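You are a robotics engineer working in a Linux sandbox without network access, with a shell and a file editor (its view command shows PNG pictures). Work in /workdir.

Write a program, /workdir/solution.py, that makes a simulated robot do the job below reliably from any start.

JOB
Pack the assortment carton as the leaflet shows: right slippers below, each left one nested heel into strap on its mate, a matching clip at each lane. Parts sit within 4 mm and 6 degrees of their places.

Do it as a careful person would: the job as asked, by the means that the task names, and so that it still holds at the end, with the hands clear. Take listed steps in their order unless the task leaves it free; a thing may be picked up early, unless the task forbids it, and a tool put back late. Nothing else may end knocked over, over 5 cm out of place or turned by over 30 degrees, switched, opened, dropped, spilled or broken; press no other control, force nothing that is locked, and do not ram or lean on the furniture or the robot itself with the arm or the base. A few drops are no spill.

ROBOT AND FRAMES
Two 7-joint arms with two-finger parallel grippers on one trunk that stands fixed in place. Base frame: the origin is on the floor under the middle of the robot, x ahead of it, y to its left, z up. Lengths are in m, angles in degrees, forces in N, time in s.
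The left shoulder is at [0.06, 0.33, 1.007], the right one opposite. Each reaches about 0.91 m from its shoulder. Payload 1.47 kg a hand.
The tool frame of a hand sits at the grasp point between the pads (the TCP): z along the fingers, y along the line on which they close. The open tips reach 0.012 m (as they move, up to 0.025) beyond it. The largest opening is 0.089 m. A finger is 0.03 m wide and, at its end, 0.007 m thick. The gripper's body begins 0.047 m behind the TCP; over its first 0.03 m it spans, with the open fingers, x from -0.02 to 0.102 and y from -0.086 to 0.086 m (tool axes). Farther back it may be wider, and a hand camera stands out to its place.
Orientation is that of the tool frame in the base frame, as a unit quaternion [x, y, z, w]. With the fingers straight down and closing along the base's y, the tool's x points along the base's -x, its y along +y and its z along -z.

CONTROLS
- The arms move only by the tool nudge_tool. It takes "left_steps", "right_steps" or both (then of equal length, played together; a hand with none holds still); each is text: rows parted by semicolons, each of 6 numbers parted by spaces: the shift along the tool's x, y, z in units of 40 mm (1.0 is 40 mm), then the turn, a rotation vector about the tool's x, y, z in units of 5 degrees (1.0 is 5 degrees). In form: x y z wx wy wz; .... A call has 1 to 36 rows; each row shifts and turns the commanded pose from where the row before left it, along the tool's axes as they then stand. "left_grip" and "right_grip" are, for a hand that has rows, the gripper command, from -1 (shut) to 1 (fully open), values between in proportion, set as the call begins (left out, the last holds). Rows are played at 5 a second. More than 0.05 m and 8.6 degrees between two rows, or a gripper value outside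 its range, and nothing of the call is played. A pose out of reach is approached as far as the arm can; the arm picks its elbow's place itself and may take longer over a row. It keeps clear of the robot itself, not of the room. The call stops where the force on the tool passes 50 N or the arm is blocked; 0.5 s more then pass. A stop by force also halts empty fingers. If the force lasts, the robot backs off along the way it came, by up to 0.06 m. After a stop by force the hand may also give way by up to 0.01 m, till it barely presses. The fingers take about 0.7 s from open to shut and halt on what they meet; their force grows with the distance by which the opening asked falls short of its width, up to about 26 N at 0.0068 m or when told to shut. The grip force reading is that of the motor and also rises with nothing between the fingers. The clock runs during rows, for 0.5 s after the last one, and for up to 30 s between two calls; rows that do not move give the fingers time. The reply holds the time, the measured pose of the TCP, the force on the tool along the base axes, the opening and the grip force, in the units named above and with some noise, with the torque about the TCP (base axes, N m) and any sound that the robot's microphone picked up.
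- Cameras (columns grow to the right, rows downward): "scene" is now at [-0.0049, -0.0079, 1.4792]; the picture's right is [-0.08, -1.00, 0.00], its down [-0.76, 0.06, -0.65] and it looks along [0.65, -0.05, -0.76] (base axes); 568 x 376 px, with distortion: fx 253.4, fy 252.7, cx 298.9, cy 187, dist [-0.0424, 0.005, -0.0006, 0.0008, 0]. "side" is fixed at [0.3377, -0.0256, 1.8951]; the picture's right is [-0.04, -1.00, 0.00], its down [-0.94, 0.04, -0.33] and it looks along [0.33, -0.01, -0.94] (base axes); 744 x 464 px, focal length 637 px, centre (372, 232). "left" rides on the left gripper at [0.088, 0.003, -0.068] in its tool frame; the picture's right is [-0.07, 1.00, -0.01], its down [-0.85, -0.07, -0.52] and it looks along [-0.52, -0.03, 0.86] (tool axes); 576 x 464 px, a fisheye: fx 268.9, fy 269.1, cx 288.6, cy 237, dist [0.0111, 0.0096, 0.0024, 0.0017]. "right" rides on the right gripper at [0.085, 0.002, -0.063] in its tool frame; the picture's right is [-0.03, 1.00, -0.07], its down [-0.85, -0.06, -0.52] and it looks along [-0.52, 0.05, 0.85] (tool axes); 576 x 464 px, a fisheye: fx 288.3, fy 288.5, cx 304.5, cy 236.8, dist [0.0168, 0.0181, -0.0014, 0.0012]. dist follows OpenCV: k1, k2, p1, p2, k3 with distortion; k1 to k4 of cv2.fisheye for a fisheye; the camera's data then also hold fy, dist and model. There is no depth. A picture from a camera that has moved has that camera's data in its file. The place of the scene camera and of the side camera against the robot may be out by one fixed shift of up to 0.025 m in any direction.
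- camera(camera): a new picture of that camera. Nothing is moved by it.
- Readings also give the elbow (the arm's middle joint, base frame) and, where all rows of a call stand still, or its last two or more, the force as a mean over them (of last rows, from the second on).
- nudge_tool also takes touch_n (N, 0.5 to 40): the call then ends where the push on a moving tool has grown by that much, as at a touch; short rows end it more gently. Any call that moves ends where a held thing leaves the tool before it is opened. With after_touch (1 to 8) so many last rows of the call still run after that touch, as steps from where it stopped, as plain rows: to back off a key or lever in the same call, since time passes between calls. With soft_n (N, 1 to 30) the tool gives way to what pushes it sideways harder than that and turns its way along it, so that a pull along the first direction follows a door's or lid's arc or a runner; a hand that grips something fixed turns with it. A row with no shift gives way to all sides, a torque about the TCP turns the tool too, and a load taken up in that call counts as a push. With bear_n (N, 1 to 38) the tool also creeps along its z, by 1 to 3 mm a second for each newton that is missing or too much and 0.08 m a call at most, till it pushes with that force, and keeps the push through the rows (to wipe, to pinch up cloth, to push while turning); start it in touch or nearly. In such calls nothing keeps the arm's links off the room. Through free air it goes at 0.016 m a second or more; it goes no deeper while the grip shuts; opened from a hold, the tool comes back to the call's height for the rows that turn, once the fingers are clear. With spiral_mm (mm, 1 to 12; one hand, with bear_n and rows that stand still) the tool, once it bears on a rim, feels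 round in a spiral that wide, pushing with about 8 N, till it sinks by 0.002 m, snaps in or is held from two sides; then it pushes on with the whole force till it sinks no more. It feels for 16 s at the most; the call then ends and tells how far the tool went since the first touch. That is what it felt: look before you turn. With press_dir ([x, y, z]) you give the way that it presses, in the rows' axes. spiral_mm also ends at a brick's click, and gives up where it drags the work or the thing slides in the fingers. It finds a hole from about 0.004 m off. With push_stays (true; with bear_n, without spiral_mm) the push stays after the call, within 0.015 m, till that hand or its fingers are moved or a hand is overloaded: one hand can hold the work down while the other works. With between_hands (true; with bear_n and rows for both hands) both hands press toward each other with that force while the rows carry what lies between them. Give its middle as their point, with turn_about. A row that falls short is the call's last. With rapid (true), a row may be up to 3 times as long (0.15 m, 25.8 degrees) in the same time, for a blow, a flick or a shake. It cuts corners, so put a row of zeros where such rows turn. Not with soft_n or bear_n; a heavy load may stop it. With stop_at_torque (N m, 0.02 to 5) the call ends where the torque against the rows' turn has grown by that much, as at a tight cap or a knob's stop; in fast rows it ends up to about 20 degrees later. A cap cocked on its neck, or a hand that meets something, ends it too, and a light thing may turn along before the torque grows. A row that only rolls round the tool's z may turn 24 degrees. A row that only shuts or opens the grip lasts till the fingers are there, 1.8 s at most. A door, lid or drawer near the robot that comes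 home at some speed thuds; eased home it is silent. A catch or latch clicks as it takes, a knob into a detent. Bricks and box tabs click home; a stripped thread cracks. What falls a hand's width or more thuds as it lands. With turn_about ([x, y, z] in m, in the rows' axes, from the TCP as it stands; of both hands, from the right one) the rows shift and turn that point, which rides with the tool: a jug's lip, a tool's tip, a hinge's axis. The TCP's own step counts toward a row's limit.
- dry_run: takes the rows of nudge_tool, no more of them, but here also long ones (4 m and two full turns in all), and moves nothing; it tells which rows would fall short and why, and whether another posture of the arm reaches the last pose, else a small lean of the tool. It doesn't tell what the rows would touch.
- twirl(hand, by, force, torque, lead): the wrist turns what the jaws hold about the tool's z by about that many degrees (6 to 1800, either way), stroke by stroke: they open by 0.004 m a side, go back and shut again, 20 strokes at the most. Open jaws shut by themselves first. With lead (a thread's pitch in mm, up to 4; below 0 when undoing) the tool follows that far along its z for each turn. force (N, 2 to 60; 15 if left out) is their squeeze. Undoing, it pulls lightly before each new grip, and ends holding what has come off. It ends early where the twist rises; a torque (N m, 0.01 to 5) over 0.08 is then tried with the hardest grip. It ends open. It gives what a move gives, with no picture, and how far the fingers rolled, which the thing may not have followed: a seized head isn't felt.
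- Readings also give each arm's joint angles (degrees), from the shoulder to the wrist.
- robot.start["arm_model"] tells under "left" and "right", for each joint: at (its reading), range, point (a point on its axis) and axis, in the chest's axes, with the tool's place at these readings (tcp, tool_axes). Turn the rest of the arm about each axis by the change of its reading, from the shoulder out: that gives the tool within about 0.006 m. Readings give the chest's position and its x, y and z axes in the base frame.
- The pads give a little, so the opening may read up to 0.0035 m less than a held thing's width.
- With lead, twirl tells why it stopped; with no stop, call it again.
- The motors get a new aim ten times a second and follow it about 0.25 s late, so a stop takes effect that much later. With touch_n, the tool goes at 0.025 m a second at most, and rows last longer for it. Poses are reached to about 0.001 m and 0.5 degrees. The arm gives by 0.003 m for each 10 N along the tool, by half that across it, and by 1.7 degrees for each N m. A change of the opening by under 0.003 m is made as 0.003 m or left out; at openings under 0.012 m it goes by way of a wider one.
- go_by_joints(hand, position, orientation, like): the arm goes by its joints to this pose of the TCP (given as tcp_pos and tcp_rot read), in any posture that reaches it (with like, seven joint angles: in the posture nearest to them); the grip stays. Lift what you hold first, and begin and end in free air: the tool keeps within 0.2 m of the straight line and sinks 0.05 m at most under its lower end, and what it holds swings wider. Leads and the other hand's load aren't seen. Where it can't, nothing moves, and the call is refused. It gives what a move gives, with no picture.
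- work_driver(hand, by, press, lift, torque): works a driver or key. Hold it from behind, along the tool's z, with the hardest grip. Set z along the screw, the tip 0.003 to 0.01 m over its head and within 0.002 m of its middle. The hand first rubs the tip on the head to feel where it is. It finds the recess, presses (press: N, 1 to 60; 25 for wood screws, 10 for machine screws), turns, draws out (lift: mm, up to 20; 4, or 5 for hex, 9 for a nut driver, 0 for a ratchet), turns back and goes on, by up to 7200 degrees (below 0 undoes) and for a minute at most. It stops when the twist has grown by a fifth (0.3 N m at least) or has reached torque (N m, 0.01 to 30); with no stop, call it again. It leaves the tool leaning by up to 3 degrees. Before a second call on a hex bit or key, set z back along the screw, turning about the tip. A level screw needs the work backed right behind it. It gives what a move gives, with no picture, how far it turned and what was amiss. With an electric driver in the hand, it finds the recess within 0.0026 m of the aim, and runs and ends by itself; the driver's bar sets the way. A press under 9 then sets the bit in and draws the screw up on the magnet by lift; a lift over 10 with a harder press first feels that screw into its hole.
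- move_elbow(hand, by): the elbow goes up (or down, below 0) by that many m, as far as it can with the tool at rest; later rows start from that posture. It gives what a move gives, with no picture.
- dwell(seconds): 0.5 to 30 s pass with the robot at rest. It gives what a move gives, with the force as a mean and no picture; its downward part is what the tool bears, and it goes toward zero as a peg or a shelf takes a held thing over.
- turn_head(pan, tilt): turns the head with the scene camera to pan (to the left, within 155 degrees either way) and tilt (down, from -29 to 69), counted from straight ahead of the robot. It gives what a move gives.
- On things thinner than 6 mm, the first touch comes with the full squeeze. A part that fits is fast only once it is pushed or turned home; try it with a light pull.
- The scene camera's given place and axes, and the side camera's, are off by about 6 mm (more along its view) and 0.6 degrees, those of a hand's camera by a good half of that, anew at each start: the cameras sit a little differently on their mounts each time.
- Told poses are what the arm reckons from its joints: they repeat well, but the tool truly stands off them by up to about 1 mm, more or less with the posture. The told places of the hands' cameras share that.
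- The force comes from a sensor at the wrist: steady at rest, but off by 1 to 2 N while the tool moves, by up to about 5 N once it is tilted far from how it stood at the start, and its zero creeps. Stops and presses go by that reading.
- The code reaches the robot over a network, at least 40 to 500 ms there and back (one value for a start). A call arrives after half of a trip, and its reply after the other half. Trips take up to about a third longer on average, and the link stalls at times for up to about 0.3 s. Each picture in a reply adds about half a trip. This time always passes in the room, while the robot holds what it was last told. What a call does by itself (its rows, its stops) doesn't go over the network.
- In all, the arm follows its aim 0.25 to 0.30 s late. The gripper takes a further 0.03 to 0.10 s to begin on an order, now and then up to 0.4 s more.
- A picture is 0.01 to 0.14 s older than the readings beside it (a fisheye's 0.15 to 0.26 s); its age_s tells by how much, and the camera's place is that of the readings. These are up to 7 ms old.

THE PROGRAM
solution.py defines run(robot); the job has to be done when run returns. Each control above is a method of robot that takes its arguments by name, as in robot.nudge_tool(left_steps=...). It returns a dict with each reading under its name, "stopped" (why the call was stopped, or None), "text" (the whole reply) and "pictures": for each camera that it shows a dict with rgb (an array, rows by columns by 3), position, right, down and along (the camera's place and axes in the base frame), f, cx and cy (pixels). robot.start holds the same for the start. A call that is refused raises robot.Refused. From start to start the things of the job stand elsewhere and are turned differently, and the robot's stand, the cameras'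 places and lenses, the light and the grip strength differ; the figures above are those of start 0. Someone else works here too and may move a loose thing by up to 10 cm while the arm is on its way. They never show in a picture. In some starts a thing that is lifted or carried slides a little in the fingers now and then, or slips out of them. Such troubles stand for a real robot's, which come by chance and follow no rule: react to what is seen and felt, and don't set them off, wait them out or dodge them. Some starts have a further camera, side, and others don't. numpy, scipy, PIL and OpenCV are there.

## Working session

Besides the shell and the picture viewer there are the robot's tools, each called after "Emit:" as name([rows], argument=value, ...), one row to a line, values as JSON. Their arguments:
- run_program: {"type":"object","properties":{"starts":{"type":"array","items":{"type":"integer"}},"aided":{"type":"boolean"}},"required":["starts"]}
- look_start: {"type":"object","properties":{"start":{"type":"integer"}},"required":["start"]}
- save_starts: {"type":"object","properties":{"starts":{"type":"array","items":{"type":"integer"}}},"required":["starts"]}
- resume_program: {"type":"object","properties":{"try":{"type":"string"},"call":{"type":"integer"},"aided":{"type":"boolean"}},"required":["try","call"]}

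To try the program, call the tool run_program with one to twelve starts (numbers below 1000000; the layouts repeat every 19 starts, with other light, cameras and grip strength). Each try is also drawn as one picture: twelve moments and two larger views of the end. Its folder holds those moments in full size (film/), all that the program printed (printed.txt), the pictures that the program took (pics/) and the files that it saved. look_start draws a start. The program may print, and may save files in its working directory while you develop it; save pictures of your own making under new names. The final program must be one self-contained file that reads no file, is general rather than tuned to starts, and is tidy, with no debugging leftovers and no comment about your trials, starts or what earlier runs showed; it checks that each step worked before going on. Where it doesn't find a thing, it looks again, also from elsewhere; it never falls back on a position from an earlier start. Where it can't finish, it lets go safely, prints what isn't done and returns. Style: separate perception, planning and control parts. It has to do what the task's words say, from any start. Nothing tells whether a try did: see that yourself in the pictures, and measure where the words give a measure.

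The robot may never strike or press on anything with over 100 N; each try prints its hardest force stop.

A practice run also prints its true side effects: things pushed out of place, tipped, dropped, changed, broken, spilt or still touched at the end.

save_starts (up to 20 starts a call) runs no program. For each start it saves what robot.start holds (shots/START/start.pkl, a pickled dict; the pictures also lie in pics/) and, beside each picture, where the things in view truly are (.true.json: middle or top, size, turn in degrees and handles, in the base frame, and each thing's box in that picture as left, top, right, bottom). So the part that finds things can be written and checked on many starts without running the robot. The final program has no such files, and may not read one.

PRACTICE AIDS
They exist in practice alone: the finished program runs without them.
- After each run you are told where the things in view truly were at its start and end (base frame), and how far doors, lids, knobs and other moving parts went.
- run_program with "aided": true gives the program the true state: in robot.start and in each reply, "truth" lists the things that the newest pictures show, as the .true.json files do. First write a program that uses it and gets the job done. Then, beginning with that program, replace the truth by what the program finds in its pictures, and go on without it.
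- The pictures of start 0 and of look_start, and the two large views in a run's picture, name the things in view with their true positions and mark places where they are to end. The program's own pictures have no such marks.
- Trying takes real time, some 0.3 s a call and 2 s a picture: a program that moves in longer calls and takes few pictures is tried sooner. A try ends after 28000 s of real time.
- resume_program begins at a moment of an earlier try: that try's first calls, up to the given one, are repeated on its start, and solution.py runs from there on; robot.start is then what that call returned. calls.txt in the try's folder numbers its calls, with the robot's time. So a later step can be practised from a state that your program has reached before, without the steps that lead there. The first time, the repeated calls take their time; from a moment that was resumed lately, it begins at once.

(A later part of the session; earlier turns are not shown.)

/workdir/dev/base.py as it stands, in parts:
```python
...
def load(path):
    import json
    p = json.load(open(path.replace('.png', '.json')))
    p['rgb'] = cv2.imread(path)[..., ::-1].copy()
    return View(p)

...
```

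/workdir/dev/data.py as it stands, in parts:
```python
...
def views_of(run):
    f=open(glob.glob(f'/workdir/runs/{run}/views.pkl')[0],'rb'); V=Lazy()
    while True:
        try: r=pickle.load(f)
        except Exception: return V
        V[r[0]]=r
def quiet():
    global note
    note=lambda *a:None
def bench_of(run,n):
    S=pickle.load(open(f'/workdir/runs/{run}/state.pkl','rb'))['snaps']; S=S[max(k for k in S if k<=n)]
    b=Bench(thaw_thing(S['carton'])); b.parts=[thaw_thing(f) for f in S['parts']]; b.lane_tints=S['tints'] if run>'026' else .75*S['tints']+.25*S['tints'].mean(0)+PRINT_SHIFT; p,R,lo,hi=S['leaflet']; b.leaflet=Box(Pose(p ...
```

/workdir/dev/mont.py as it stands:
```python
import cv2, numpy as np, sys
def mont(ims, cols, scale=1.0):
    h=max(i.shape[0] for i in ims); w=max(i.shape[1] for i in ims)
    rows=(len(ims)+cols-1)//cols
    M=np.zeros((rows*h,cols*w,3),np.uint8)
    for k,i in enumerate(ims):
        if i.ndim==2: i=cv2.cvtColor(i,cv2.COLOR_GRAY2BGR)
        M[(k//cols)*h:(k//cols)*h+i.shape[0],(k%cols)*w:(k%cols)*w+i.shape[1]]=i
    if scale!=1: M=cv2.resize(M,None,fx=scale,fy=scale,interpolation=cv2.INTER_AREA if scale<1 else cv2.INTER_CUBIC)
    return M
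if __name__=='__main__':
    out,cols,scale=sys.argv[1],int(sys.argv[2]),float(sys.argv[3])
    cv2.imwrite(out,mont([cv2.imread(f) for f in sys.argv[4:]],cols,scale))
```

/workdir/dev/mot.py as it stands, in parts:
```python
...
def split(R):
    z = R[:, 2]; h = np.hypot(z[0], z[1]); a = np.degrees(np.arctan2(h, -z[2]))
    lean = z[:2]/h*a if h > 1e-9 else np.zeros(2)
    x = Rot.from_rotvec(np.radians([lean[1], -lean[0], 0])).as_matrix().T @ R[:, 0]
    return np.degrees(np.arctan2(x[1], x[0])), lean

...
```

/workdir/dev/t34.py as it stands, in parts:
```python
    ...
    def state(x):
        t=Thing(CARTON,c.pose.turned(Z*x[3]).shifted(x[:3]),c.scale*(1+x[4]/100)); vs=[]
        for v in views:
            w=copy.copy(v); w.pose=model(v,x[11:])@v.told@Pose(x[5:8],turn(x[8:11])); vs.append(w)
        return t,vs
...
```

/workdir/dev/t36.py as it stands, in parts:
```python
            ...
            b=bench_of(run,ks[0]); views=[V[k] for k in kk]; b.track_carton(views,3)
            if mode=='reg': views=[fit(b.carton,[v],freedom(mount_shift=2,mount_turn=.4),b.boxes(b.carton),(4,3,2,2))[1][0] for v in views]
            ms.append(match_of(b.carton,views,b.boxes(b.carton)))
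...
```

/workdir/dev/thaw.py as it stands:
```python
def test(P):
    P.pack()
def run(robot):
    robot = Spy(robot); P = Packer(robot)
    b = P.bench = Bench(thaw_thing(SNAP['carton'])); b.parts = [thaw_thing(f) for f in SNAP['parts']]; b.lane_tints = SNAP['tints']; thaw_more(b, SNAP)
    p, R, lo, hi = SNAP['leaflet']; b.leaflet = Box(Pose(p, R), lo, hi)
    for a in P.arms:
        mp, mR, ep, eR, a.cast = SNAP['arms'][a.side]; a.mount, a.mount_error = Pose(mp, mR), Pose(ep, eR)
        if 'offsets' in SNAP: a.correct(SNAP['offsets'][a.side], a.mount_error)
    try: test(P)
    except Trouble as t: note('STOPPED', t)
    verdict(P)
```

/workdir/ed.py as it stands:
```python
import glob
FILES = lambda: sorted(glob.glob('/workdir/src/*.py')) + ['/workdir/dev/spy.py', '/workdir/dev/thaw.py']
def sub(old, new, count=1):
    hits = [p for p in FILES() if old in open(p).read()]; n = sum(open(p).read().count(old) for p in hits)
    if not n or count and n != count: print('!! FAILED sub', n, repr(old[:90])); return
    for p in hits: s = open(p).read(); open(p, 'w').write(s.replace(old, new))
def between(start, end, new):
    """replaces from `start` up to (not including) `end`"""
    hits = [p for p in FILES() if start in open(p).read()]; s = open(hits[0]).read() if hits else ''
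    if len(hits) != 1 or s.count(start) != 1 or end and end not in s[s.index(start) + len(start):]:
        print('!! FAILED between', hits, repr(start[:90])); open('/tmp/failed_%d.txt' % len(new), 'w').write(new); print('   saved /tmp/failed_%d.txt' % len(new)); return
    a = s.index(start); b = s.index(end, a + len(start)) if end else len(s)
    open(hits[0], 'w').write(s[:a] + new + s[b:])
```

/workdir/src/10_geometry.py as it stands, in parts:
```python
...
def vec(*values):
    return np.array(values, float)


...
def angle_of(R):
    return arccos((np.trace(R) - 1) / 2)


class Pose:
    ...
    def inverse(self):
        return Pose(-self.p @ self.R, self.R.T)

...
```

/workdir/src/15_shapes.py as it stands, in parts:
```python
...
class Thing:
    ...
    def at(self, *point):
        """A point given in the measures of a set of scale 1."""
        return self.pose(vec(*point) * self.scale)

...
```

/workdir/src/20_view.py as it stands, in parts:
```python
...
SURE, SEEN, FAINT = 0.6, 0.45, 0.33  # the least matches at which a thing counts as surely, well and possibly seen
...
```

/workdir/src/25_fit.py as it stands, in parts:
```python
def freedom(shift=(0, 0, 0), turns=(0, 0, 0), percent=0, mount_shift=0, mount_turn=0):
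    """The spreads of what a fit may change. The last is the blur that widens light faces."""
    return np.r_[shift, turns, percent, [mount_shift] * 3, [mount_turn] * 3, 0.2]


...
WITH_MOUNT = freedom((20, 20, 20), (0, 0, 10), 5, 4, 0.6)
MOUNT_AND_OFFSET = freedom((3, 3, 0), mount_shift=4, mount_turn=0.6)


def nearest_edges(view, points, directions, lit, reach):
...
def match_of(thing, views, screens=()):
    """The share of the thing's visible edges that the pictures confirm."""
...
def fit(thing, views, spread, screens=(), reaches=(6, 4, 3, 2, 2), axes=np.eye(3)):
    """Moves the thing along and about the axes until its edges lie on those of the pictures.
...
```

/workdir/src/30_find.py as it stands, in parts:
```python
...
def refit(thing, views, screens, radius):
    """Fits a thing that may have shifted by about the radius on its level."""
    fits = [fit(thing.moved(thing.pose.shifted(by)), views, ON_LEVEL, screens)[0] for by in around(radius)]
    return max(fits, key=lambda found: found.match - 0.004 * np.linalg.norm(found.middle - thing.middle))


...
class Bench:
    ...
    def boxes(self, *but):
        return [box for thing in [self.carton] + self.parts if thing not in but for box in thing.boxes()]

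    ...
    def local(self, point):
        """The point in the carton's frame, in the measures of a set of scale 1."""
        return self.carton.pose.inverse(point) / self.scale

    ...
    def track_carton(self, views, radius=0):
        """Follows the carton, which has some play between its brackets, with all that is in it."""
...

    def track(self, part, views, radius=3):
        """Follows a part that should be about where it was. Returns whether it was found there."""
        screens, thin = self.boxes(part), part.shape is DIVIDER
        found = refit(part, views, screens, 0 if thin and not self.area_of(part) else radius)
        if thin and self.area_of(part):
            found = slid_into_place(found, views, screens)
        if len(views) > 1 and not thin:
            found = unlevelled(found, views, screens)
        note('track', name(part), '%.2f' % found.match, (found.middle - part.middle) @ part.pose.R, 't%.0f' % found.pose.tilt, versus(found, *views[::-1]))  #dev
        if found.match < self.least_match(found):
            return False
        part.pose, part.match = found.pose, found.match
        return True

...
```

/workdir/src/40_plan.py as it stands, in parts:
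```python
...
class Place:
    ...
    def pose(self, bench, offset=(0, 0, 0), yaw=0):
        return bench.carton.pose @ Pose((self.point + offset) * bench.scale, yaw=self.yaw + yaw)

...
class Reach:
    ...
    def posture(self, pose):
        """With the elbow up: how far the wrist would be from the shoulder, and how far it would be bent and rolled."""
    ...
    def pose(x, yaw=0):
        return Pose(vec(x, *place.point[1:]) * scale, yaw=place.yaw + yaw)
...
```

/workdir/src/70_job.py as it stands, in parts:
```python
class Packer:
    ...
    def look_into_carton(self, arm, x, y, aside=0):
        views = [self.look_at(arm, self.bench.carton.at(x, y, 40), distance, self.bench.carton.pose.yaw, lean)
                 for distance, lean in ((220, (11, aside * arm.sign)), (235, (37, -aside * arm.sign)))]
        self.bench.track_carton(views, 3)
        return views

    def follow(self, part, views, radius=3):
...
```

```bash
cd /workdir && grep -n "" runs/037_start145/log.txt | awk -F: '$1>85 && $1<420' | grep -E "==|carry| at |mate|TROUBLE" | sed -E 's/^[0-9]+:([0-9]+)\|[0-9]+/\1/; s/ lean.*//; s/slipper of lane //' | tr '\n' ';' | sed 's/;[0-9]* ==/\n/g' | cut -c1-150; cd dev; sed -i 's/mount_shift=2,mount_turn=.4),b.boxes(b.carton),(4,3,2,2))/mount_shift=3,mount_turn=.6),b.boxes(b.carton),(7,5,4,3,2,2))/' t36.py; timeout 500 python t36.py '037*' '034*' | tail -4
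```

```text
208 at [1.8 -0.1 -0. ] -0.5
 right 1;208 carry right put_slipper;227 at [-90.9 -66.9 57. ] -91.7
 right 1;229 carry left put_slipper;248 at [-62.1 2.4 -0. ] -0.6
 right 1;264 at [-0.1 1.2 -0. ] -2.0
 right 2;264 carry right put_slipper;284 at [-91.4 -81.8 57. ] 88.8
 right 2;287 carry left put_slipper;305 at [-53.7 5.2 -0. ] 2.2
 right 2;321 at [-0.1 2.9 -0. ] 0.5
 right 2;331 at [-48.3 -5.2 -0. ] 3.4
 right 2;347 at [-0.6 1.5 -0. ] -0.7
 right 3;347 carry right put_slipper;367 at [-64.1 2.1 -0. ] 1.4
 right 3;386 at [-0.2 0.2 -0. ] -1.0
 right 4;386 carry left put_slipper;408 at [-93.5 155.4 57. ] -90.1
 right 4;408 carry right put_slipper;427 at [-53.6 2.8 -0. ] 4.1
 right 4;443 at [0.8 -0. -0. ] -2.3
 left 1;443 carry left nest_slipper;467 mate [1.3 0.6 -17. ] -1.3;467 at [-0.3 -1.1 -0. ] -0.9
 left 2;470 carry left put_slipper;488 mate [-0.3 2.2 -17. ] -0.7;488 at [-22.8 -63. 40. ] 90.1
 left 2;488 carry right nest_slipper;514 mate [-0.4 0.1 -17. ] -0.4;514 at [-0.8 1.1 -0. ] -1.6
 left 3;514 carry right nest_slipper;537 mate [0.1 -2. -17. ] -0.8;537 at [2.2 -1.8 -0. ] -0.1
 left 3;537 carry right shift;552 mate [0.1 -1.6 -17. ] -0.5;552 at [-0.8 -1. -0. ] -0.5
 left 4;552 carry left nest_slipper;579 mate [4.1 -1. -24. ] -2.1;579 at [-0.5 -0.3 -0. ] 0.4
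 right 4;581 carry left unnest
 right 4;595 carry right rake
 right 4
 right 4;637 at [1.2 0.3 -0. ] -0.4
 left 4
 left 4;655 carry left nest_slipper;681 mate [3.3 -1.6 -17. ] -0.2;681 at [1.7 -1.6 -0. ] 1.2
 right 4;681 carry right unnest
 right 4;708 at [-50.3 -5.7 -0. ] 4.1
 right 4;724 at [0.6 0.2 -0. ] -1.3
 left 4
 left 4;739 carry right nest_slipper;746 TROUBLE the fingers did not find the part
 left 4
 left 4;765 carry right nest_slipper;790 mate [1.5 -1.2 -17. ] -0.7;
start145 | now m 0.88 0.47 p0.66 mean [-0.8  1.5  0.2] sd [1.4 1.2 0.5] | reg m 0.90 0.91 p0.73 mean [-0.1  0.7  0.2] sd [0.3 0.2 0.3]
start158 | now m 0.75 0.73 p0.69 mean [-0.3 -0.3 -0.8] sd [0.4 0.5 0.7] | reg m 0.87 0.95 p0.68 mean [ 0.1 -0.4 -0.6] sd [0.4 0.4 0.3]
now rms [0.71 0.78 0.54] within [0.47 0.48 0.46] by part y [ 0.19 -0.15 -0.13 -0.08  0.05 -0.2  -0.16  0.09] x [ 0.23  0.29  0.23  0.31  0.06 -0.12 -0.06  0.06]
reg rms [0.54 0.6  0.47] within [0.36 0.38 0.4 ] by part y [ 0.1  -0.11 -0.1  -0.02 -0.16 -0.23 -0.18 -0.16] x [ 0.29  0.27  0.35  0.4   0.09 -0.04  0.13  0.23]
```

```bash
cd /workdir/dev && cat > t37.py <<'E'
"""carton tracked in the pushing views"""
from data import *
import re
quiet(); R=[]
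for d in sorted(sum((glob.glob('/workdir/runs/'+a) for a in sys.argv[1:]),[])):
    run=d.split('/')[-1]; V=views_of(run); L=open(d+'/log.txt').read().split('\n'); cur=[]
    for l in L:
        m=re.match(r'(\d+)\|\d+ drift',l)
        if m: cur.append(int(m[1]))
        m=re.match(r'(\d+)\|\d+ at \[([^\]]*)\] (\S+)',l)
        if m and cur:
            b=bench_of(run,cur[0]); S=[]
            for n in cur:
                c=refit(b.carton,[V[n]],b.boxes(b.carton),2); e=b.carton.pose.inverse@c.pose; S.append(np.r_[e.p[:2],e.yaw,c.match])
            R.append(np.r_[S[-1],np.std(S,0)[:2],vec(*m[2].split())[:2],float(m[3])]); cur=[]
            if '145' in run: print(R[-1])
R=np.array(R); np.set_printoptions(precision=2); print(len(R),R.mean(0),R.std(0),R[:,3].min(),'sd after',(R[:,6:8]+R[:,:2]).std(0))
E
timeout 500 python t37.py '037*' '034*'
```

```text
[ 2.5  1.5 -0.1  0.8  5.6  0.2 -0.1  1.2 -2. ]
[ 1.2 -6.7  0.3  0.6  0.5  0.9 -0.1  2.9  0.5]
[ 1.1 -9.2  0.   0.6  0.6  0.8 -0.6  1.5 -0.7]
[ 1.2 -4.1 -0.2  0.8  0.4  0.2 -0.2  0.2 -1. ]
[ 0.3  0.2  0.1  0.8  2.   0.2  0.8 -0.  -2.3]
[ 0.4 -0.6  0.1  0.8  0.9  0.1  1.2  0.3 -0.4]
[ 1.   0.   0.1  0.8  3.   0.5  0.6  0.2 -1.3]
[ 0.7 -7.9  0.   0.6  0.8  0.8  0.4  1.   0.2]
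[ 0.7 -7.   0.2  0.6  0.7  0.7 -1.3  0.9 -1. ]
62 [-0.01 -0.54 -0.    0.68  1.34  0.27 -0.59  0.81  0.13] [2.85 2.04 0.25 0.14 1.43 0.19 1.06 0.7  0.89] 0.0 sd after [2.9  2.02]
```

```bash
cd /workdir && python - <<'E'
import sys; sys.path.insert(0,'/workdir')
from ed import *
sub("""MOUNT_AND_OFFSET = freedom((3, 3, 0), mount_shift=4, mount_turn=0.6)
""","""MOUNT_AND_OFFSET = freedom((3, 3, 0), mount_shift=4, mount_turn=0.6)
CAMERA_ONLY = freedom(mount_shift=3, mount_turn=0.6)
""")
sub("""    def track(self, part, views, radius=3):
""","""    def in_register(self, view):
        \"\"\"The view, put right by where it shows the carton, since an arm's error differs with its posture.\"\"\"
        carton, views = fit(self.carton, [view], CAMERA_ONLY, self.boxes(self.carton), (7, 5, 4, 3, 2, 2))
        return views[0] if carton.match > SURE else view

    def track(self, part, views, radius=3):
""")
sub("""        self.bench.track_carton(views, 3)
        return views
""","""        self.bench.track_carton(views, 3)
        return [self.bench.in_register(view) for view in views]
""")
E
cd dev && cat > t38.py <<'E'
"""registration in all looks into the carton: size of the corrections"""
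from data import *
import re
quiet(); R=[]
for d in sorted(sum((glob.glob('/workdir/runs/'+a) for a in sys.argv[1:]),[])):
    run=d.split('/')[-1]; V=views_of(run); ks=sorted(V)
    for n in re.findall(r'(\d+)\|\d+ at ',open(d+'/log.txt').read()):
        n=int(n); i=ks.index(n); S=pickle.load(open(d+'/state.pkl','rb'))['snaps']; b=bench_of(run,min(k for k in S if k>=n))
        for k in ks[i-1:i+1]:
            v=V[k]; w=b.in_register(v); P=b.carton.at(0,b.local(v.pose(Z*220))[1],30); e=w.pose(v.pose.inverse(P))-P
            R.append(np.r_[e,angle_of(v.pose.R.T@w.pose.R),match_of(b.carton,[v],b.boxes(b.carton)),match_of(b.carton,[w],b.boxes(b.carton)),int(run[9:]),k])
R=np.array(R); np.set_printoptions(precision=2); Q=R[R[:,6]!=145]; print(len(Q),Q.mean(0),Q.std(0),Q.min(0),Q.max(0),sep='\n'); print(Q[np.argsort(-np.linalg.norm(Q[:,:3],axis=1))[:6]]); print(R[np.argsort(R[:,5])[:6]])
E
timeout 500 python t38.py '037*' '034*'
```

```text
662
[  0.02   0.01  -0.01   0.1    0.81   0.87 150.41 337.56]
[  0.37   0.29   0.26   0.05   0.06   0.04   4.77 171.38]
[ -1.08  -1.04  -1.01   0.01   0.54   0.66 140.    74.  ]
[  1.01   0.81   1.05   0.28   0.92   0.95 158.   711.  ]
[[  1.01   0.1    1.05   0.22   0.77   0.83 154.   593.  ]
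 [ -1.01   0.05  -0.83   0.28   0.65   0.89 148.   453.  ]
 [ -1.07   0.51  -0.54   0.14   0.6    0.88 147.   421.  ]
 [ -1.08   0.6   -0.33   0.03   0.54   0.93 147.    92.  ]
 [ -0.48  -1.04  -0.1    0.19   0.68   0.84 146.   483.  ]
 [ -0.82   0.66  -0.4    0.15   0.68   0.92 147.   442.  ]]
[[ -0.1    0.04  -0.1    0.2    0.65   0.66 150.   609.  ]
 [ -0.21   0.15   0.28   0.12   0.68   0.7  140.   556.  ]
 [  0.05  -0.2   -0.01   0.12   0.71   0.72 150.   562.  ]
 [  0.47   0.1    0.2    0.02   0.69   0.72 154.   595.  ]
 [  0.19  -0.16   0.28   0.06   0.72   0.73 149.   554.  ]
 [ -0.    -0.08  -0.13   0.19   0.74   0.74 150.   533.  ]]
```

```bash
cd /workdir && ./build dev
```

```text
2391 solution.py
```

Emit:
run_program(starts=[155,156,159,160,161,162,163,164,165,166,167,168], aided=true)

```text
start 155: the program ran to its end; ended at 1107 s after 533 calls; force stops 0; side effects: none; picture: runs/038_start155/film.png
truly, at the start (base frame, m): slotted end piece middle [0.708, -0.299, 0.771], turned -7.0 degrees; slotted end piece middle [0.639, -0.34, 0.771], turned -2.0 degrees; card divider middle [0.745, 0.164, 0.781], turned -173.0 degrees; card divider middle [0.748, 0.138, 0.781], turned -173.0 degrees; card divider middle [0.751, 0.112, 0.781], turned -173.0 degrees; small pink right-foot slipper middle [0.61, -0.502, 0.771], turned 166.0 degrees; small pink left-foot slipper middle [0.778, 0.31, 0.771], turned 4.0 degrees; pink size clip middle [0.777, -0.41, 0.761], turned -177.0 degrees; small green right-foot slipper middle [0.809, -0.526, 0.771], turned -14.0 degrees; small green left-foot slipper middle [0.692, -0.497, 0.771], turned 167.0 degrees; green size clip middle [0.609, -0.394, 0.761], turned 152.0 degrees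; small blue right-foot slipper middle [0.92, 0.28, 0.771], turned -177.0 degrees; small blue left-foot slipper middle [0.703, 0.289, 0.771], turned 4.0 degrees; blue size clip middle [0.691, -0.373, 0.761], turned -178.0 degrees; small white right-foot slipper middle [0.606, 0.262, 0.771], turned 154.0 degrees; small white left-foot slipper middle [0.511, -0.519, 0.771], turned -19.0 degrees
truly, at the end (base frame, m): slotted end piece middle [0.812, -0.108, 0.775], turned -96.0 degrees; slotted end piece middle [0.559, -0.08, 0.775], turned 84.0 degrees; card divider middle [0.694, -0.022, 0.78], turned 173.0 degrees; card divider middle [0.686, -0.094, 0.78], turned 174.0 degrees; card divider middle [0.678, -0.166, 0.78], turned 174.0 degrees; small pink right-foot slipper middle [0.728, 0.011, 0.775], turned -94.0 degrees; small pink left-foot slipper middle [0.668, 0.019, 0.791], turned 83.0 degrees; pink size clip middle [0.562, 0.029, 0.812], turned -97.0 degrees; small green right-foot slipper middle [0.719, -0.063, 0.775], turned -98.0 degrees; small green left-foot slipper middle [0.659, -0.056, 0.791], turned 84.0 degrees; green size clip middle [0.554, -0.042, 0.812], turned -97.0 degrees; small blue right-foot slipper middle [0.711, -0.134, 0.775], turned -95.0 degrees; small blue left-foot slipper middle [0.652, -0.125, 0.791], turned 82.0 degrees; blue size clip middle [0.546, -0.115, 0.812], turned -96.0 degrees; small white right-foot slipper middle [0.705, -0.207, 0.775], turned -96.0 degrees; small white left-foot slipper middle [0.644, -0.199, 0.791], turned 83.0 degrees
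The carton is packed.

start 156: the program ran to its end; ended at 1132 s after 547 calls; force stops 0; side effects: none; picture: runs/038_start156/film.png
truly, at the start (base frame, m): slotted end piece middle [0.666, -0.21, 0.768], turned 0.0 degrees; slotted end piece middle [0.658, -0.27, 0.768], turned 0.0 degrees; card divider middle [0.711, 0.243, 0.778], turned -166.0 degrees; card divider middle [0.718, 0.218, 0.778], turned -166.0 degrees; card divider middle [0.724, 0.192, 0.778], turned -166.0 degrees; small pink right-foot slipper middle [0.75, 0.373, 0.768], turned 166.0 degrees; small pink left-foot slipper middle [0.557, 0.359, 0.768], turned 12.0 degrees; pink size clip middle [0.553, -0.309, 0.757], turned 2.0 degrees; small green right-foot slipper middle [0.894, -0.395, 0.768], turned 25.0 degrees; small green left-foot slipper middle [0.766, -0.438, 0.768], turned -21.0 degrees; green size clip middle [0.648, -0.324, 0.757], turned 6.0 degrees; small blue right-foot slipper middle [0.929, 0.38, 0.768], turned 170.0 degrees; small blue left-foot slipper middle [0.556, -0.463, 0.768], turned 6.0 degrees; blue size clip middle [0.79, -0.336, 0.757], turned 29.0 degrees; small white right-foot slipper middle [0.655, -0.441, 0.768], turned 6.0 degrees; small white left-foot slipper middle [0.643, 0.372, 0.768], turned -14.0 degrees
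truly, at the end (base frame, m): slotted end piece middle [0.823, -0.027, 0.772], turned -90.0 degrees; slotted end piece middle [0.567, -0.027, 0.772], turned 90.0 degrees; card divider middle [0.695, 0.045, 0.777], turned -180.0 degrees; card divider middle [0.695, -0.027, 0.777], turned -180.0 degrees; card divider middle [0.696, -0.1, 0.777], turned -180.0 degrees; small pink right-foot slipper middle [0.727, 0.081, 0.772], turned -86.0 degrees; small pink left-foot slipper middle [0.665, 0.081, 0.788], turned 89.0 degrees; pink size clip middle [0.558, 0.081, 0.809], turned 90.0 degrees; small green right-foot slipper middle [0.729, 0.008, 0.772], turned -88.0 degrees; small green left-foot slipper middle [0.664, 0.007, 0.788], turned 88.0 degrees; green size clip middle [0.558, 0.009, 0.809], turned 90.0 degrees; small blue right-foot slipper middle [0.728, -0.065, 0.772], turned -88.0 degrees; small blue left-foot slipper middle [0.664, -0.066, 0.788], turned 88.0 degrees; blue size clip middle [0.558, -0.065, 0.809], turned 90.0 degrees; small white right-foot slipper middle [0.728, -0.138, 0.772], turned -90.0 degrees; small white left-foot slipper middle [0.663, -0.138, 0.788], turned 88.0 degrees
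The carton is packed.

start 159: the program ran to its end; ended at 1315 s after 605 calls; force stops 0; side effects: none; picture: runs/038_start159/film.png
truly, at the start (base frame, m): slotted end piece middle [0.684, -0.249, 0.759], turned -9.0 degrees; slotted end piece middle [0.649, -0.288, 0.759], turned -6.0 degrees; card divider middle [0.713, 0.207, 0.769], turned 170.0 degrees; card divider middle [0.708, 0.18, 0.769], turned 170.0 degrees; card divider middle [0.704, 0.153, 0.769], turned 170.0 degrees; small pink right-foot slipper middle [0.855, -0.492, 0.759], turned -176.0 degrees; small pink left-foot slipper middle [0.525, -0.489, 0.759], turned 162.0 degrees; pink size clip middle [0.711, -0.377, 0.748], turned 20.0 degrees; small green right-foot slipper middle [0.557, 0.354, 0.759], turned 179.0 degrees; small green left-foot slipper middle [0.722, -0.48, 0.759], turned -6.0 degrees; green size clip middle [0.847, -0.315, 0.748], turned -131.0 degrees; small blue right-foot slipper middle [0.906, 0.341, 0.759], turned -174.0 degrees; small blue left-foot slipper middle [0.763, 0.349, 0.759], turned -24.0 degrees; blue size clip middle [0.516, -0.351, 0.748], turned 165.0 degrees; small white right-foot slipper middle [0.637, -0.463, 0.759], turned -9.0 degrees; small white left-foot slipper middle [0.667, 0.34, 0.759], turned -5.0 degrees
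truly, at the end (base frame, m): slotted end piece middle [0.815, -0.064, 0.763], turned -94.0 degrees; slotted end piece middle [0.551, -0.047, 0.763], turned 86.0 degrees; card divider middle [0.688, 0.02, 0.768], turned 176.0 degrees; card divider middle [0.684, -0.055, 0.768], turned 176.0 degrees; card divider middle [0.679, -0.131, 0.768], turned 176.0 degrees; small pink right-foot slipper middle [0.723, 0.054, 0.763], turned -93.0 degrees; small pink left-foot slipper middle [0.658, 0.06, 0.78], turned 86.0 degrees; pink size clip middle [0.548, 0.067, 0.802], turned 86.0 degrees; small green right-foot slipper middle [0.719, -0.021, 0.763], turned -92.0 degrees; small green left-foot slipper middle [0.655, -0.016, 0.78], turned 86.0 degrees; green size clip middle [0.543, -0.009, 0.802], turned -94.0 degrees; small blue right-foot slipper middle [0.714, -0.096, 0.763], turned -92.0 degrees; small blue left-foot slipper middle [0.649, -0.092, 0.78], turned 86.0 degrees; blue size clip middle [0.538, -0.083, 0.802], turned -93.0 degrees; small white right-foot slipper middle [0.708, -0.171, 0.763], turned -92.0 degrees; small white left-foot slipper middle [0.644, -0.165, 0.78], turned 85.0 degrees
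The carton is packed.

start 160: the program ran to its end; ended at 1285 s after 595 calls; force stops 0; side effects: none; picture: runs/038_start160/film.png
truly, at the start (base frame, m): slotted end piece middle [0.667, -0.274, 0.755], turned -2.0 degrees; slotted end piece middle [0.682, -0.333, 0.755], turned -10.0 degrees; card divider middle [0.727, 0.168, 0.766], turned -175.0 degrees; card divider middle [0.73, 0.14, 0.766], turned -175.0 degrees; card divider middle [0.732, 0.113, 0.766], turned -175.0 degrees; small pink right-foot slipper middle [0.598, 0.299, 0.755], turned -6.0 degrees; small pink left-foot slipper middle [0.618, -0.502, 0.755], turned -4.0 degrees; pink size clip middle [0.691, -0.368, 0.745], turned -9.0 degrees; small green right-foot slipper middle [0.887, -0.46, 0.755], turned -14.0 degrees; small green left-foot slipper middle [0.676, 0.297, 0.755], turned -6.0 degrees; green size clip middle [0.795, -0.411, 0.745], turned 178.0 degrees; small blue right-foot slipper middle [0.717, -0.504, 0.755], turned -16.0 degrees; small blue left-foot slipper middle [0.781, 0.296, 0.755], turned 172.0 degrees; blue size clip middle [0.561, -0.363, 0.745], turned 129.0 degrees; small white right-foot slipper middle [0.889, 0.27, 0.755], turned 174.0 degrees; small white left-foot slipper middle [0.534, -0.495, 0.755], turned 11.0 degrees
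truly, at the end (base frame, m): slotted end piece middle [0.819, -0.103, 0.759], turned -95.0 degrees; slotted end piece middle [0.554, -0.081, 0.759], turned 85.0 degrees; card divider middle [0.693, -0.018, 0.765], turned 175.0 degrees; card divider middle [0.687, -0.093, 0.765], turned 175.0 degrees; card divider middle [0.681, -0.167, 0.765], turned 175.0 degrees; small pink right-foot slipper middle [0.728, 0.016, 0.759], turned -94.0 degrees; small pink left-foot slipper middle [0.664, 0.022, 0.777], turned 86.0 degrees; pink size clip middle [0.554, 0.032, 0.798], turned 85.0 degrees; small green right-foot slipper middle [0.722, -0.059, 0.759], turned -93.0 degrees; small green left-foot slipper middle [0.656, -0.052, 0.777], turned 84.0 degrees; green size clip middle [0.548, -0.044, 0.798], turned -95.0 degrees; small blue right-foot slipper middle [0.717, -0.134, 0.759], turned -94.0 degrees; small blue left-foot slipper middle [0.65, -0.129, 0.777], turned 84.0 degrees; blue size clip middle [0.541, -0.118, 0.798], turned -95.0 degrees; small white right-foot slipper middle [0.711, -0.21, 0.759], turned -95.0 degrees; small white left-foot slipper middle [0.644, -0.203, 0.777], turned 85.0 degrees
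The carton is packed.

start 161: the program ran to its end; ended at 1226 s after 592 calls; force stops 0; side effects: none; picture: runs/038_start161/film.png
truly, at the start (base frame, m): slotted end piece middle [0.642, -0.237, 0.761], turned -8.0 degrees; slotted end piece middle [0.634, -0.296, 0.761], turned -4.0 degrees; card divider middle [0.758, 0.197, 0.771], turned -176.0 degrees; card divider middle [0.76, 0.171, 0.771], turned -176.0 degrees; card divider middle [0.762, 0.145, 0.771], turned -176.0 degrees; small pink right-foot slipper middle [0.548, -0.484, 0.761], turned 164.0 degrees; small pink left-foot slipper middle [0.738, -0.468, 0.761], turned -13.0 degrees; pink size clip middle [0.634, -0.33, 0.751], turned 172.0 degrees; small green right-foot slipper middle [0.896, -0.336, 0.761], turned 18.0 degrees; small green left-foot slipper middle [0.551, 0.325, 0.761], turned -172.0 degrees; green size clip middle [0.692, -0.354, 0.751], turned 19.0 degrees; small blue right-foot slipper middle [0.722, 0.313, 0.761], turned -10.0 degrees; small blue left-foot slipper middle [0.638, -0.435, 0.761], turned 2.0 degrees; blue size clip middle [0.573, -0.335, 0.751], turned 174.0 degrees; small white right-foot slipper middle [0.86, 0.362, 0.761], turned 4.0 degrees; small white left-foot slipper middle [0.634, 0.316, 0.761], turned 16.0 degrees
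truly, at the end (base frame, m): slotted end piece middle [0.81, -0.046, 0.765], turned -91.0 degrees; slotted end piece middle [0.556, -0.042, 0.765], turned 89.0 degrees; card divider middle [0.684, 0.028, 0.77], turned 179.0 degrees; card divider middle [0.683, -0.044, 0.77], turned 179.0 degrees; card divider middle [0.683, -0.116, 0.77], turned 179.0 degrees; small pink right-foot slipper middle [0.714, 0.064, 0.765], turned -91.0 degrees; small pink left-foot slipper middle [0.654, 0.065, 0.782], turned 89.0 degrees; pink size clip middle [0.548, 0.068, 0.802], turned -91.0 degrees; small green right-foot slipper middle [0.714, -0.01, 0.765], turned -89.0 degrees; small green left-foot slipper middle [0.653, -0.008, 0.782], turned 89.0 degrees; green size clip middle [0.547, -0.005, 0.802], turned 89.0 degrees; small blue right-foot slipper middle [0.714, -0.081, 0.765], turned -91.0 degrees; small blue left-foot slipper middle [0.651, -0.08, 0.782], turned 89.0 degrees; blue size clip middle [0.546, -0.077, 0.802], turned -91.0 degrees; small white right-foot slipper middle [0.713, -0.153, 0.765], turned -91.0 degrees; small white left-foot slipper middle [0.651, -0.15, 0.782], turned 88.0 degrees
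The carton is packed.

start 162: the program ran to its end; ended at 1940 s after 737 calls; force stops 0; side effects: none; picture: runs/038_start162/film.png
truly, at the start (base frame, m): slotted end piece middle [0.682, -0.271, 0.756], turned 3.0 degrees; slotted end piece middle [0.69, -0.313, 0.756], turned -2.0 degrees; card divider middle [0.715, 0.186, 0.767], turned 164.0 degrees; card divider middle [0.708, 0.16, 0.767], turned 164.0 degrees; card divider middle [0.7, 0.135, 0.767], turned 164.0 degrees; small pink right-foot slipper middle [0.601, 0.36, 0.756], turned 1.0 degrees; small pink left-foot slipper middle [0.795, 0.278, 0.756], turned -174.0 degrees; pink size clip middle [0.725, -0.363, 0.746], turned -179.0 degrees; small green right-foot slipper middle [0.911, -0.447, 0.756], turned 0.0 degrees; small green left-foot slipper middle [0.761, -0.473, 0.756], turned 5.0 degrees; green size clip middle [0.668, -0.396, 0.746], turned 24.0 degrees; small blue right-foot slipper middle [0.878, 0.287, 0.756], turned -180.0 degrees; small blue left-foot slipper middle [0.545, -0.516, 0.756], turned 7.0 degrees; blue size clip middle [0.605, -0.363, 0.746], turned -36.0 degrees; small white right-foot slipper middle [0.649, -0.509, 0.756], turned -24.0 degrees; small white left-foot slipper middle [0.674, 0.313, 0.756], turned -16.0 degrees
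truly, at the end (base frame, m): slotted end piece middle [0.832, -0.085, 0.76], turned -94.0 degrees; slotted end piece middle [0.575, -0.067, 0.76], turned 86.0 degrees; card divider middle [0.709, -0.003, 0.766], turned 176.0 degrees; card divider middle [0.702, -0.076, 0.766], turned 176.0 degrees; card divider middle [0.698, -0.148, 0.766], turned 176.0 degrees; small pink right-foot slipper middle [0.742, 0.034, 0.76], turned -92.0 degrees; small pink left-foot slipper middle [0.678, 0.036, 0.777], turned 85.0 degrees; pink size clip middle [0.573, 0.043, 0.798], turned -94.0 degrees; small green right-foot slipper middle [0.737, -0.039, 0.76], turned -93.0 degrees; small green left-foot slipper middle [0.675, -0.037, 0.777], turned 87.0 degrees; green size clip middle [0.568, -0.03, 0.798], turned 86.0 degrees; small blue right-foot slipper middle [0.733, -0.114, 0.76], turned -94.0 degrees; small blue left-foot slipper middle [0.669, -0.108, 0.777], turned 85.0 degrees; blue size clip middle [0.563, -0.102, 0.798], turned 86.0 degrees; small white right-foot slipper middle [0.727, -0.186, 0.76], turned -92.0 degrees; small white left-foot slipper middle [0.664, -0.183, 0.777], turned 85.0 degrees
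The carton is packed.

start 163: the program ran to its end; ended at 2070 s after 753 calls; force stops 0; side effects: none; picture: runs/038_start163/film.png
truly, at the start (base frame, m): slotted end piece middle [0.647, -0.258, 0.755], turned 2.0 degrees; slotted end piece middle [0.628, -0.315, 0.755], turned 8.0 degrees; card divider middle [0.714, 0.197, 0.76], turned -174.0 degrees; card divider middle [0.715, 0.151, 0.765], turned -174.0 degrees; card divider middle [0.731, 0.109, 0.76], turned -172.0 degrees; small pink right-foot slipper middle [0.582, 0.363, 0.755], turned 8.0 degrees; small pink left-foot slipper middle [0.773, -0.46, 0.755], turned -9.0 degrees; pink size clip middle [0.709, -0.402, 0.745], turned -13.0 degrees; small green right-foot slipper middle [0.883, 0.26, 0.755], turned -180.0 degrees; small green left-foot slipper middle [0.515, -0.452, 0.755], turned -8.0 degrees; green size clip middle [0.653, -0.395, 0.745], turned -12.0 degrees; small blue right-foot slipper middle [0.915, -0.463, 0.755], turned -35.0 degrees; small blue left-foot slipper middle [0.77, 0.28, 0.755], turned 172.0 degrees; blue size clip middle [0.838, -0.374, 0.745], turned 15.0 degrees; small white right-foot slipper middle [0.624, -0.497, 0.755], turned -6.0 degrees; small white left-foot slipper middle [0.667, 0.325, 0.755], turned -1.0 degrees
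truly, at the end (base frame, m): slotted end piece middle [0.813, -0.081, 0.758], turned -94.0 degrees; slotted end piece middle [0.562, -0.064, 0.758], turned 86.0 degrees; card divider middle [0.693, -0.002, 0.764], turned 176.0 degrees; card divider middle [0.687, -0.073, 0.764], turned 176.0 degrees; card divider middle [0.683, -0.144, 0.764], turned 176.0 degrees; small pink right-foot slipper middle [0.725, 0.03, 0.758], turned -93.0 degrees; small pink left-foot slipper middle [0.665, 0.037, 0.775], turned 84.0 degrees; pink size clip middle [0.559, 0.043, 0.796], turned 86.0 degrees; small green right-foot slipper middle [0.72, -0.042, 0.758], turned -95.0 degrees; small green left-foot slipper middle [0.66, -0.036, 0.775], turned 86.0 degrees; green size clip middle [0.555, -0.029, 0.796], turned 86.0 degrees; small blue right-foot slipper middle [0.716, -0.11, 0.758], turned -90.0 degrees; small blue left-foot slipper middle [0.654, -0.107, 0.775], turned 86.0 degrees; blue size clip middle [0.551, -0.101, 0.796], turned 86.0 degrees; small white right-foot slipper middle [0.711, -0.184, 0.758], turned -96.0 degrees; small white left-foot slipper middle [0.651, -0.179, 0.775], turned 86.0 degrees
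The carton is packed.

start 164: the program ran to its end; ended at 1486 s after 653 calls; force stops 0; side effects: none; picture: runs/038_start164/film.png
truly, at the start (base frame, m): slotted end piece middle [0.687, -0.18, 0.766], turned 5.0 degrees; slotted end piece middle [0.727, -0.216, 0.766], turned 1.0 degrees; card divider middle [0.633, 0.277, 0.776], turned -180.0 degrees; card divider middle [0.654, 0.251, 0.776], turned -180.0 degrees; card divider middle [0.654, 0.224, 0.776], turned -180.0 degrees; small pink right-foot slipper middle [0.59, -0.376, 0.766], turned -179.0 degrees; small pink left-foot slipper middle [0.542, 0.435, 0.766], turned -149.0 degrees; pink size clip middle [0.892, -0.186, 0.756], turned -2.0 degrees; small green right-foot slipper middle [0.891, -0.332, 0.766], turned 6.0 degrees; small green left-foot slipper middle [0.834, 0.453, 0.766], turned -165.0 degrees; green size clip middle [0.622, -0.28, 0.756], turned -5.0 degrees; small blue right-foot slipper middle [0.675, -0.378, 0.766], turned -171.0 degrees; small blue left-foot slipper middle [0.774, -0.369, 0.766], turned 3.0 degrees; blue size clip middle [0.731, -0.273, 0.756], turned -25.0 degrees; small white right-foot slipper middle [0.641, 0.41, 0.766], turned 177.0 degrees; small white left-foot slipper middle [0.747, 0.416, 0.766], turned -180.0 degrees
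truly, at the end (base frame, m): slotted end piece middle [0.83, 0.048, 0.77], turned -87.0 degrees; slotted end piece middle [0.574, 0.032, 0.77], turned 94.0 degrees; card divider middle [0.698, 0.112, 0.776], turned -176.0 degrees; card divider middle [0.702, 0.04, 0.776], turned -177.0 degrees; card divider middle [0.707, -0.032, 0.776], turned -176.0 degrees; small pink right-foot slipper middle [0.727, 0.151, 0.77], turned -86.0 degrees; small pink left-foot slipper middle [0.665, 0.149, 0.787], turned 92.0 degrees; pink size clip middle [0.559, 0.142, 0.808], turned 93.0 degrees; small green right-foot slipper middle [0.733, 0.079, 0.77], turned -89.0 degrees; small green left-foot slipper middle [0.667, 0.072, 0.787], turned 94.0 degrees; green size clip middle [0.563, 0.068, 0.808], turned 93.0 degrees; small blue right-foot slipper middle [0.738, 0.006, 0.77], turned -87.0 degrees; small blue left-foot slipper middle [0.674, 0.0, 0.787], turned 94.0 degrees; blue size clip middle [0.567, -0.004, 0.808], turned 93.0 degrees; small white right-foot slipper middle [0.741, -0.067, 0.77], turned -85.0 degrees; small white left-foot slipper middle [0.679, -0.071, 0.787], turned 94.0 degrees
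The carton is packed.

start 165: the program ran to its end; ended at 1438 s after 612 calls; force stops 0; side effects: none; picture: runs/038_start165/film.png
truly, at the start (base frame, m): slotted end piece middle [0.652, -0.333, 0.758], turned -6.0 degrees; slotted end piece middle [0.604, -0.391, 0.758], turned -10.0 degrees; card divider middle [0.736, 0.124, 0.769], turned 174.0 degrees; card divider middle [0.733, 0.096, 0.769], turned 174.0 degrees; card divider middle [0.73, 0.069, 0.769], turned 174.0 degrees; small pink right-foot slipper middle [0.613, 0.289, 0.758], turned -1.0 degrees; small pink left-foot slipper middle [0.483, -0.551, 0.758], turned 160.0 degrees; pink size clip middle [0.717, -0.488, 0.747], turned 2.0 degrees; small green right-foot slipper middle [0.577, -0.567, 0.758], turned 6.0 degrees; small green left-foot slipper middle [0.655, -0.588, 0.758], turned 1.0 degrees; green size clip middle [0.522, -0.415, 0.747], turned -20.0 degrees; small blue right-foot slipper middle [0.91, 0.262, 0.758], turned 153.0 degrees; small blue left-foot slipper middle [0.784, 0.228, 0.758], turned -12.0 degrees; blue size clip middle [0.766, -0.473, 0.747], turned -6.0 degrees; small white right-foot slipper middle [0.896, -0.485, 0.758], turned -32.0 degrees; small white left-foot slipper middle [0.701, 0.244, 0.758], turned 3.0 degrees
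truly, at the end (base frame, m): slotted end piece middle [0.812, -0.164, 0.762], turned -99.0 degrees; slotted end piece middle [0.545, -0.123, 0.762], turned 81.0 degrees; card divider middle [0.691, -0.068, 0.768], turned 171.0 degrees; card divider middle [0.679, -0.144, 0.768], turned 171.0 degrees; card divider middle [0.668, -0.219, 0.768], turned 171.0 degrees; small pink right-foot slipper middle [0.728, -0.034, 0.762], turned -96.0 degrees; small pink left-foot slipper middle [0.664, -0.025, 0.779], turned 79.0 degrees; pink size clip middle [0.552, -0.009, 0.801], turned 81.0 degrees; small green right-foot slipper middle [0.718, -0.112, 0.762], turned -98.0 degrees; small green left-foot slipper middle [0.653, -0.1, 0.779], turned 81.0 degrees; green size clip middle [0.541, -0.084, 0.801], turned 81.0 degrees; small blue right-foot slipper middle [0.705, -0.186, 0.762], turned -97.0 degrees; small blue left-foot slipper middle [0.64, -0.176, 0.779], turned 79.0 degrees; blue size clip middle [0.529, -0.16, 0.801], turned 81.0 degrees; small white right-foot slipper middle [0.694, -0.261, 0.762], turned -99.0 degrees; small white left-foot slipper middle [0.628, -0.252, 0.779], turned 80.0 degrees
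The carton is packed.

start 166: the program ran to its end; ended at 1540 s after 708 calls; force stops 0; side effects: none; picture: runs/038_start166/film.png
truly, at the start (base frame, m): slotted end piece middle [0.676, -0.231, 0.769], turned -6.0 degrees; slotted end piece middle [0.656, -0.273, 0.769], turned -6.0 degrees; card divider middle [0.661, 0.24, 0.779], turned 167.0 degrees; card divider middle [0.655, 0.214, 0.779], turned 167.0 degrees; card divider middle [0.658, 0.167, 0.775], turned 171.0 degrees; small pink right-foot slipper middle [0.57, 0.393, 0.769], turned -25.0 degrees; small pink left-foot slipper middle [0.616, -0.437, 0.769], turned 167.0 degrees; pink size clip middle [0.801, -0.317, 0.758], turned 10.0 degrees; small green right-foot slipper middle [0.857, -0.429, 0.769], turned -18.0 degrees; small green left-foot slipper middle [0.724, -0.421, 0.769], turned 166.0 degrees; green size clip middle [0.566, -0.363, 0.758], turned 0.0 degrees; small blue right-foot slipper middle [0.661, 0.353, 0.769], turned 169.0 degrees; small blue left-foot slipper middle [0.527, -0.475, 0.769], turned 2.0 degrees; blue size clip middle [0.691, -0.322, 0.758], turned 16.0 degrees; small white right-foot slipper middle [0.905, 0.334, 0.769], turned 139.0 degrees; small white left-foot slipper middle [0.753, 0.335, 0.769], turned 9.0 degrees
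truly, at the end (base frame, m): slotted end piece middle [0.823, -0.033, 0.773], turned -92.0 degrees; slotted end piece middle [0.561, -0.025, 0.773], turned 88.0 degrees; card divider middle [0.694, 0.045, 0.778], turned 178.0 degrees; card divider middle [0.692, -0.029, 0.778], turned 178.0 degrees; card divider middle [0.69, -0.103, 0.778], turned 178.0 degrees; small pink right-foot slipper middle [0.728, 0.082, 0.773], turned -90.0 degrees; small pink left-foot slipper middle [0.662, 0.083, 0.79], turned 86.0 degrees; pink size clip middle [0.555, 0.087, 0.811], turned 88.0 degrees; small green right-foot slipper middle [0.726, 0.007, 0.773], turned -91.0 degrees; small green left-foot slipper middle [0.662, 0.009, 0.79], turned 87.0 degrees; green size clip middle [0.552, 0.013, 0.811], turned 88.0 degrees; small blue right-foot slipper middle [0.723, -0.068, 0.773], turned -92.0 degrees; small blue left-foot slipper middle [0.659, -0.067, 0.79], turned 89.0 degrees; blue size clip middle [0.55, -0.063, 0.811], turned 88.0 degrees; small white right-foot slipper middle [0.719, -0.141, 0.773], turned -89.0 degrees; small white left-foot slipper middle [0.656, -0.14, 0.79], turned 88.0 degrees
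The carton is packed.

start 167: the program ran to its end; ended at 1271 s after 614 calls; force stops 0; side effects: none; picture: runs/038_start167/film.png
truly, at the start (base frame, m): slotted end piece middle [0.675, -0.281, 0.768], turned -12.0 degrees; slotted end piece middle [0.692, -0.319, 0.768], turned -11.0 degrees; card divider middle [0.697, 0.184, 0.779], turned 172.0 degrees; card divider middle [0.693, 0.157, 0.779], turned 172.0 degrees; card divider middle [0.668, 0.114, 0.774], turned 170.0 degrees; small pink right-foot slipper middle [0.68, 0.311, 0.768], turned 178.0 degrees; small pink left-foot slipper middle [0.725, -0.504, 0.768], turned -10.0 degrees; pink size clip middle [0.65, -0.346, 0.757], turned 8.0 degrees; small green right-foot slipper middle [0.6, 0.303, 0.768], turned 2.0 degrees; small green left-foot slipper middle [0.768, 0.315, 0.768], turned -178.0 degrees; green size clip middle [0.691, -0.366, 0.757], turned 23.0 degrees; small blue right-foot slipper middle [0.629, -0.454, 0.768], turned -17.0 degrees; small blue left-foot slipper middle [0.532, -0.463, 0.768], turned 2.0 degrees; blue size clip middle [0.588, -0.366, 0.757], turned 175.0 degrees; small white right-foot slipper middle [0.873, -0.497, 0.768], turned 19.0 degrees; small white left-foot slipper middle [0.89, 0.31, 0.768], turned -25.0 degrees
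truly, at the end (base frame, m): slotted end piece middle [0.832, -0.085, 0.772], turned -94.0 degrees; slotted end piece middle [0.561, -0.068, 0.772], turned 86.0 degrees; card divider middle [0.702, 0.0, 0.778], turned 176.0 degrees; card divider middle [0.695, -0.076, 0.778], turned 176.0 degrees; card divider middle [0.693, -0.153, 0.778], turned 176.0 degrees; small pink right-foot slipper middle [0.735, 0.036, 0.772], turned -91.0 degrees; small pink left-foot slipper middle [0.671, 0.04, 0.79], turned 87.0 degrees; pink size clip middle [0.559, 0.049, 0.812], turned 87.0 degrees; small green right-foot slipper middle [0.731, -0.039, 0.772], turned -93.0 degrees; small green left-foot slipper middle [0.664, -0.036, 0.79], turned 86.0 degrees; green size clip middle [0.554, -0.028, 0.812], turned 87.0 degrees; small blue right-foot slipper middle [0.726, -0.117, 0.772], turned -93.0 degrees; small blue left-foot slipper middle [0.662, -0.112, 0.79], turned 86.0 degrees; blue size clip middle [0.549, -0.106, 0.812], turned -94.0 degrees; small white right-foot slipper middle [0.722, -0.193, 0.772], turned -93.0 degrees; small white left-foot slipper middle [0.655, -0.188, 0.79], turned 85.0 degrees
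The carton is packed.

start 168: the program ran to its end; ended at 1341 s after 480 calls; force stops 0; side effects: none; picture: runs/038_start168/film.png
truly, at the start (base frame, m): slotted end piece middle [0.692, -0.284, 0.766], turned -10.0 degrees; slotted end piece middle [0.664, -0.318, 0.766], turned -9.0 degrees; card divider middle [0.688, 0.154, 0.777], turned 169.0 degrees; card divider middle [0.682, 0.127, 0.777], turned 169.0 degrees; card divider middle [0.677, 0.1, 0.777], turned 169.0 degrees; small pink right-foot slipper middle [0.603, 0.343, 0.766], turned 12.0 degrees; small pink left-foot slipper middle [0.513, -0.52, 0.766], turned 172.0 degrees; pink size clip middle [0.691, -0.383, 0.756], turned 41.0 degrees; small green right-foot slipper middle [0.883, -0.495, 0.766], turned -11.0 degrees; small green left-foot slipper middle [0.687, 0.291, 0.766], turned -7.0 degrees; green size clip middle [0.869, -0.36, 0.756], turned -139.0 degrees; small blue right-foot slipper middle [0.9, 0.263, 0.766], turned 179.0 degrees; small blue left-foot slipper middle [0.684, -0.537, 0.766], turned 171.0 degrees; blue size clip middle [0.763, -0.375, 0.756], turned -172.0 degrees; small white right-foot slipper middle [0.618, -0.467, 0.766], turned -10.0 degrees; small white left-foot slipper middle [0.797, 0.28, 0.766], turned -163.0 degrees
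truly, at the end (base frame, m): slotted end piece middle [0.823, -0.104, 0.77], turned -96.0 degrees; slotted end piece middle [0.558, -0.079, 0.77], turned 84.0 degrees; card divider middle [0.699, -0.016, 0.776], turned 175.0 degrees; card divider middle [0.69, -0.091, 0.776], turned 175.0 degrees; card divider middle [0.684, -0.167, 0.776], turned 175.0 degrees; small pink right-foot slipper middle [0.733, 0.019, 0.77], turned -95.0 degrees; small pink left-foot slipper middle [0.513, -0.52, 0.766], turned 172.0 degrees; pink size clip middle [0.691, -0.383, 0.756], turned 41.0 degrees; small green right-foot slipper middle [0.727, -0.055, 0.77], turned -95.0 degrees; small green left-foot slipper middle [0.687, 0.291, 0.766], turned -7.0 degrees; green size clip middle [0.869, -0.36, 0.756], turned -139.0 degrees; small blue right-foot slipper middle [0.982, 0.255, 0.766], turned 178.0 degrees; small blue left-foot slipper middle [0.684, -0.537, 0.766], turned 171.0 degrees; blue size clip middle [0.763, -0.375, 0.756], turned -172.0 degrees; small white right-foot slipper middle [0.711, -0.207, 0.77], turned -96.0 degrees; small white left-foot slipper middle [0.797, 0.28, 0.766], turned -163.0 degrees
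Stopped: the right slipper of lane 3 could not be brought into its place.
Not in place: right slipper of lane 3, left slipper of lane 1, left slipper of lane 2, left slipper of lane 3, left slipper of lane 4, clip of lane 1, clip of lane 2, clip of lane 3, clip of lane 4.
```

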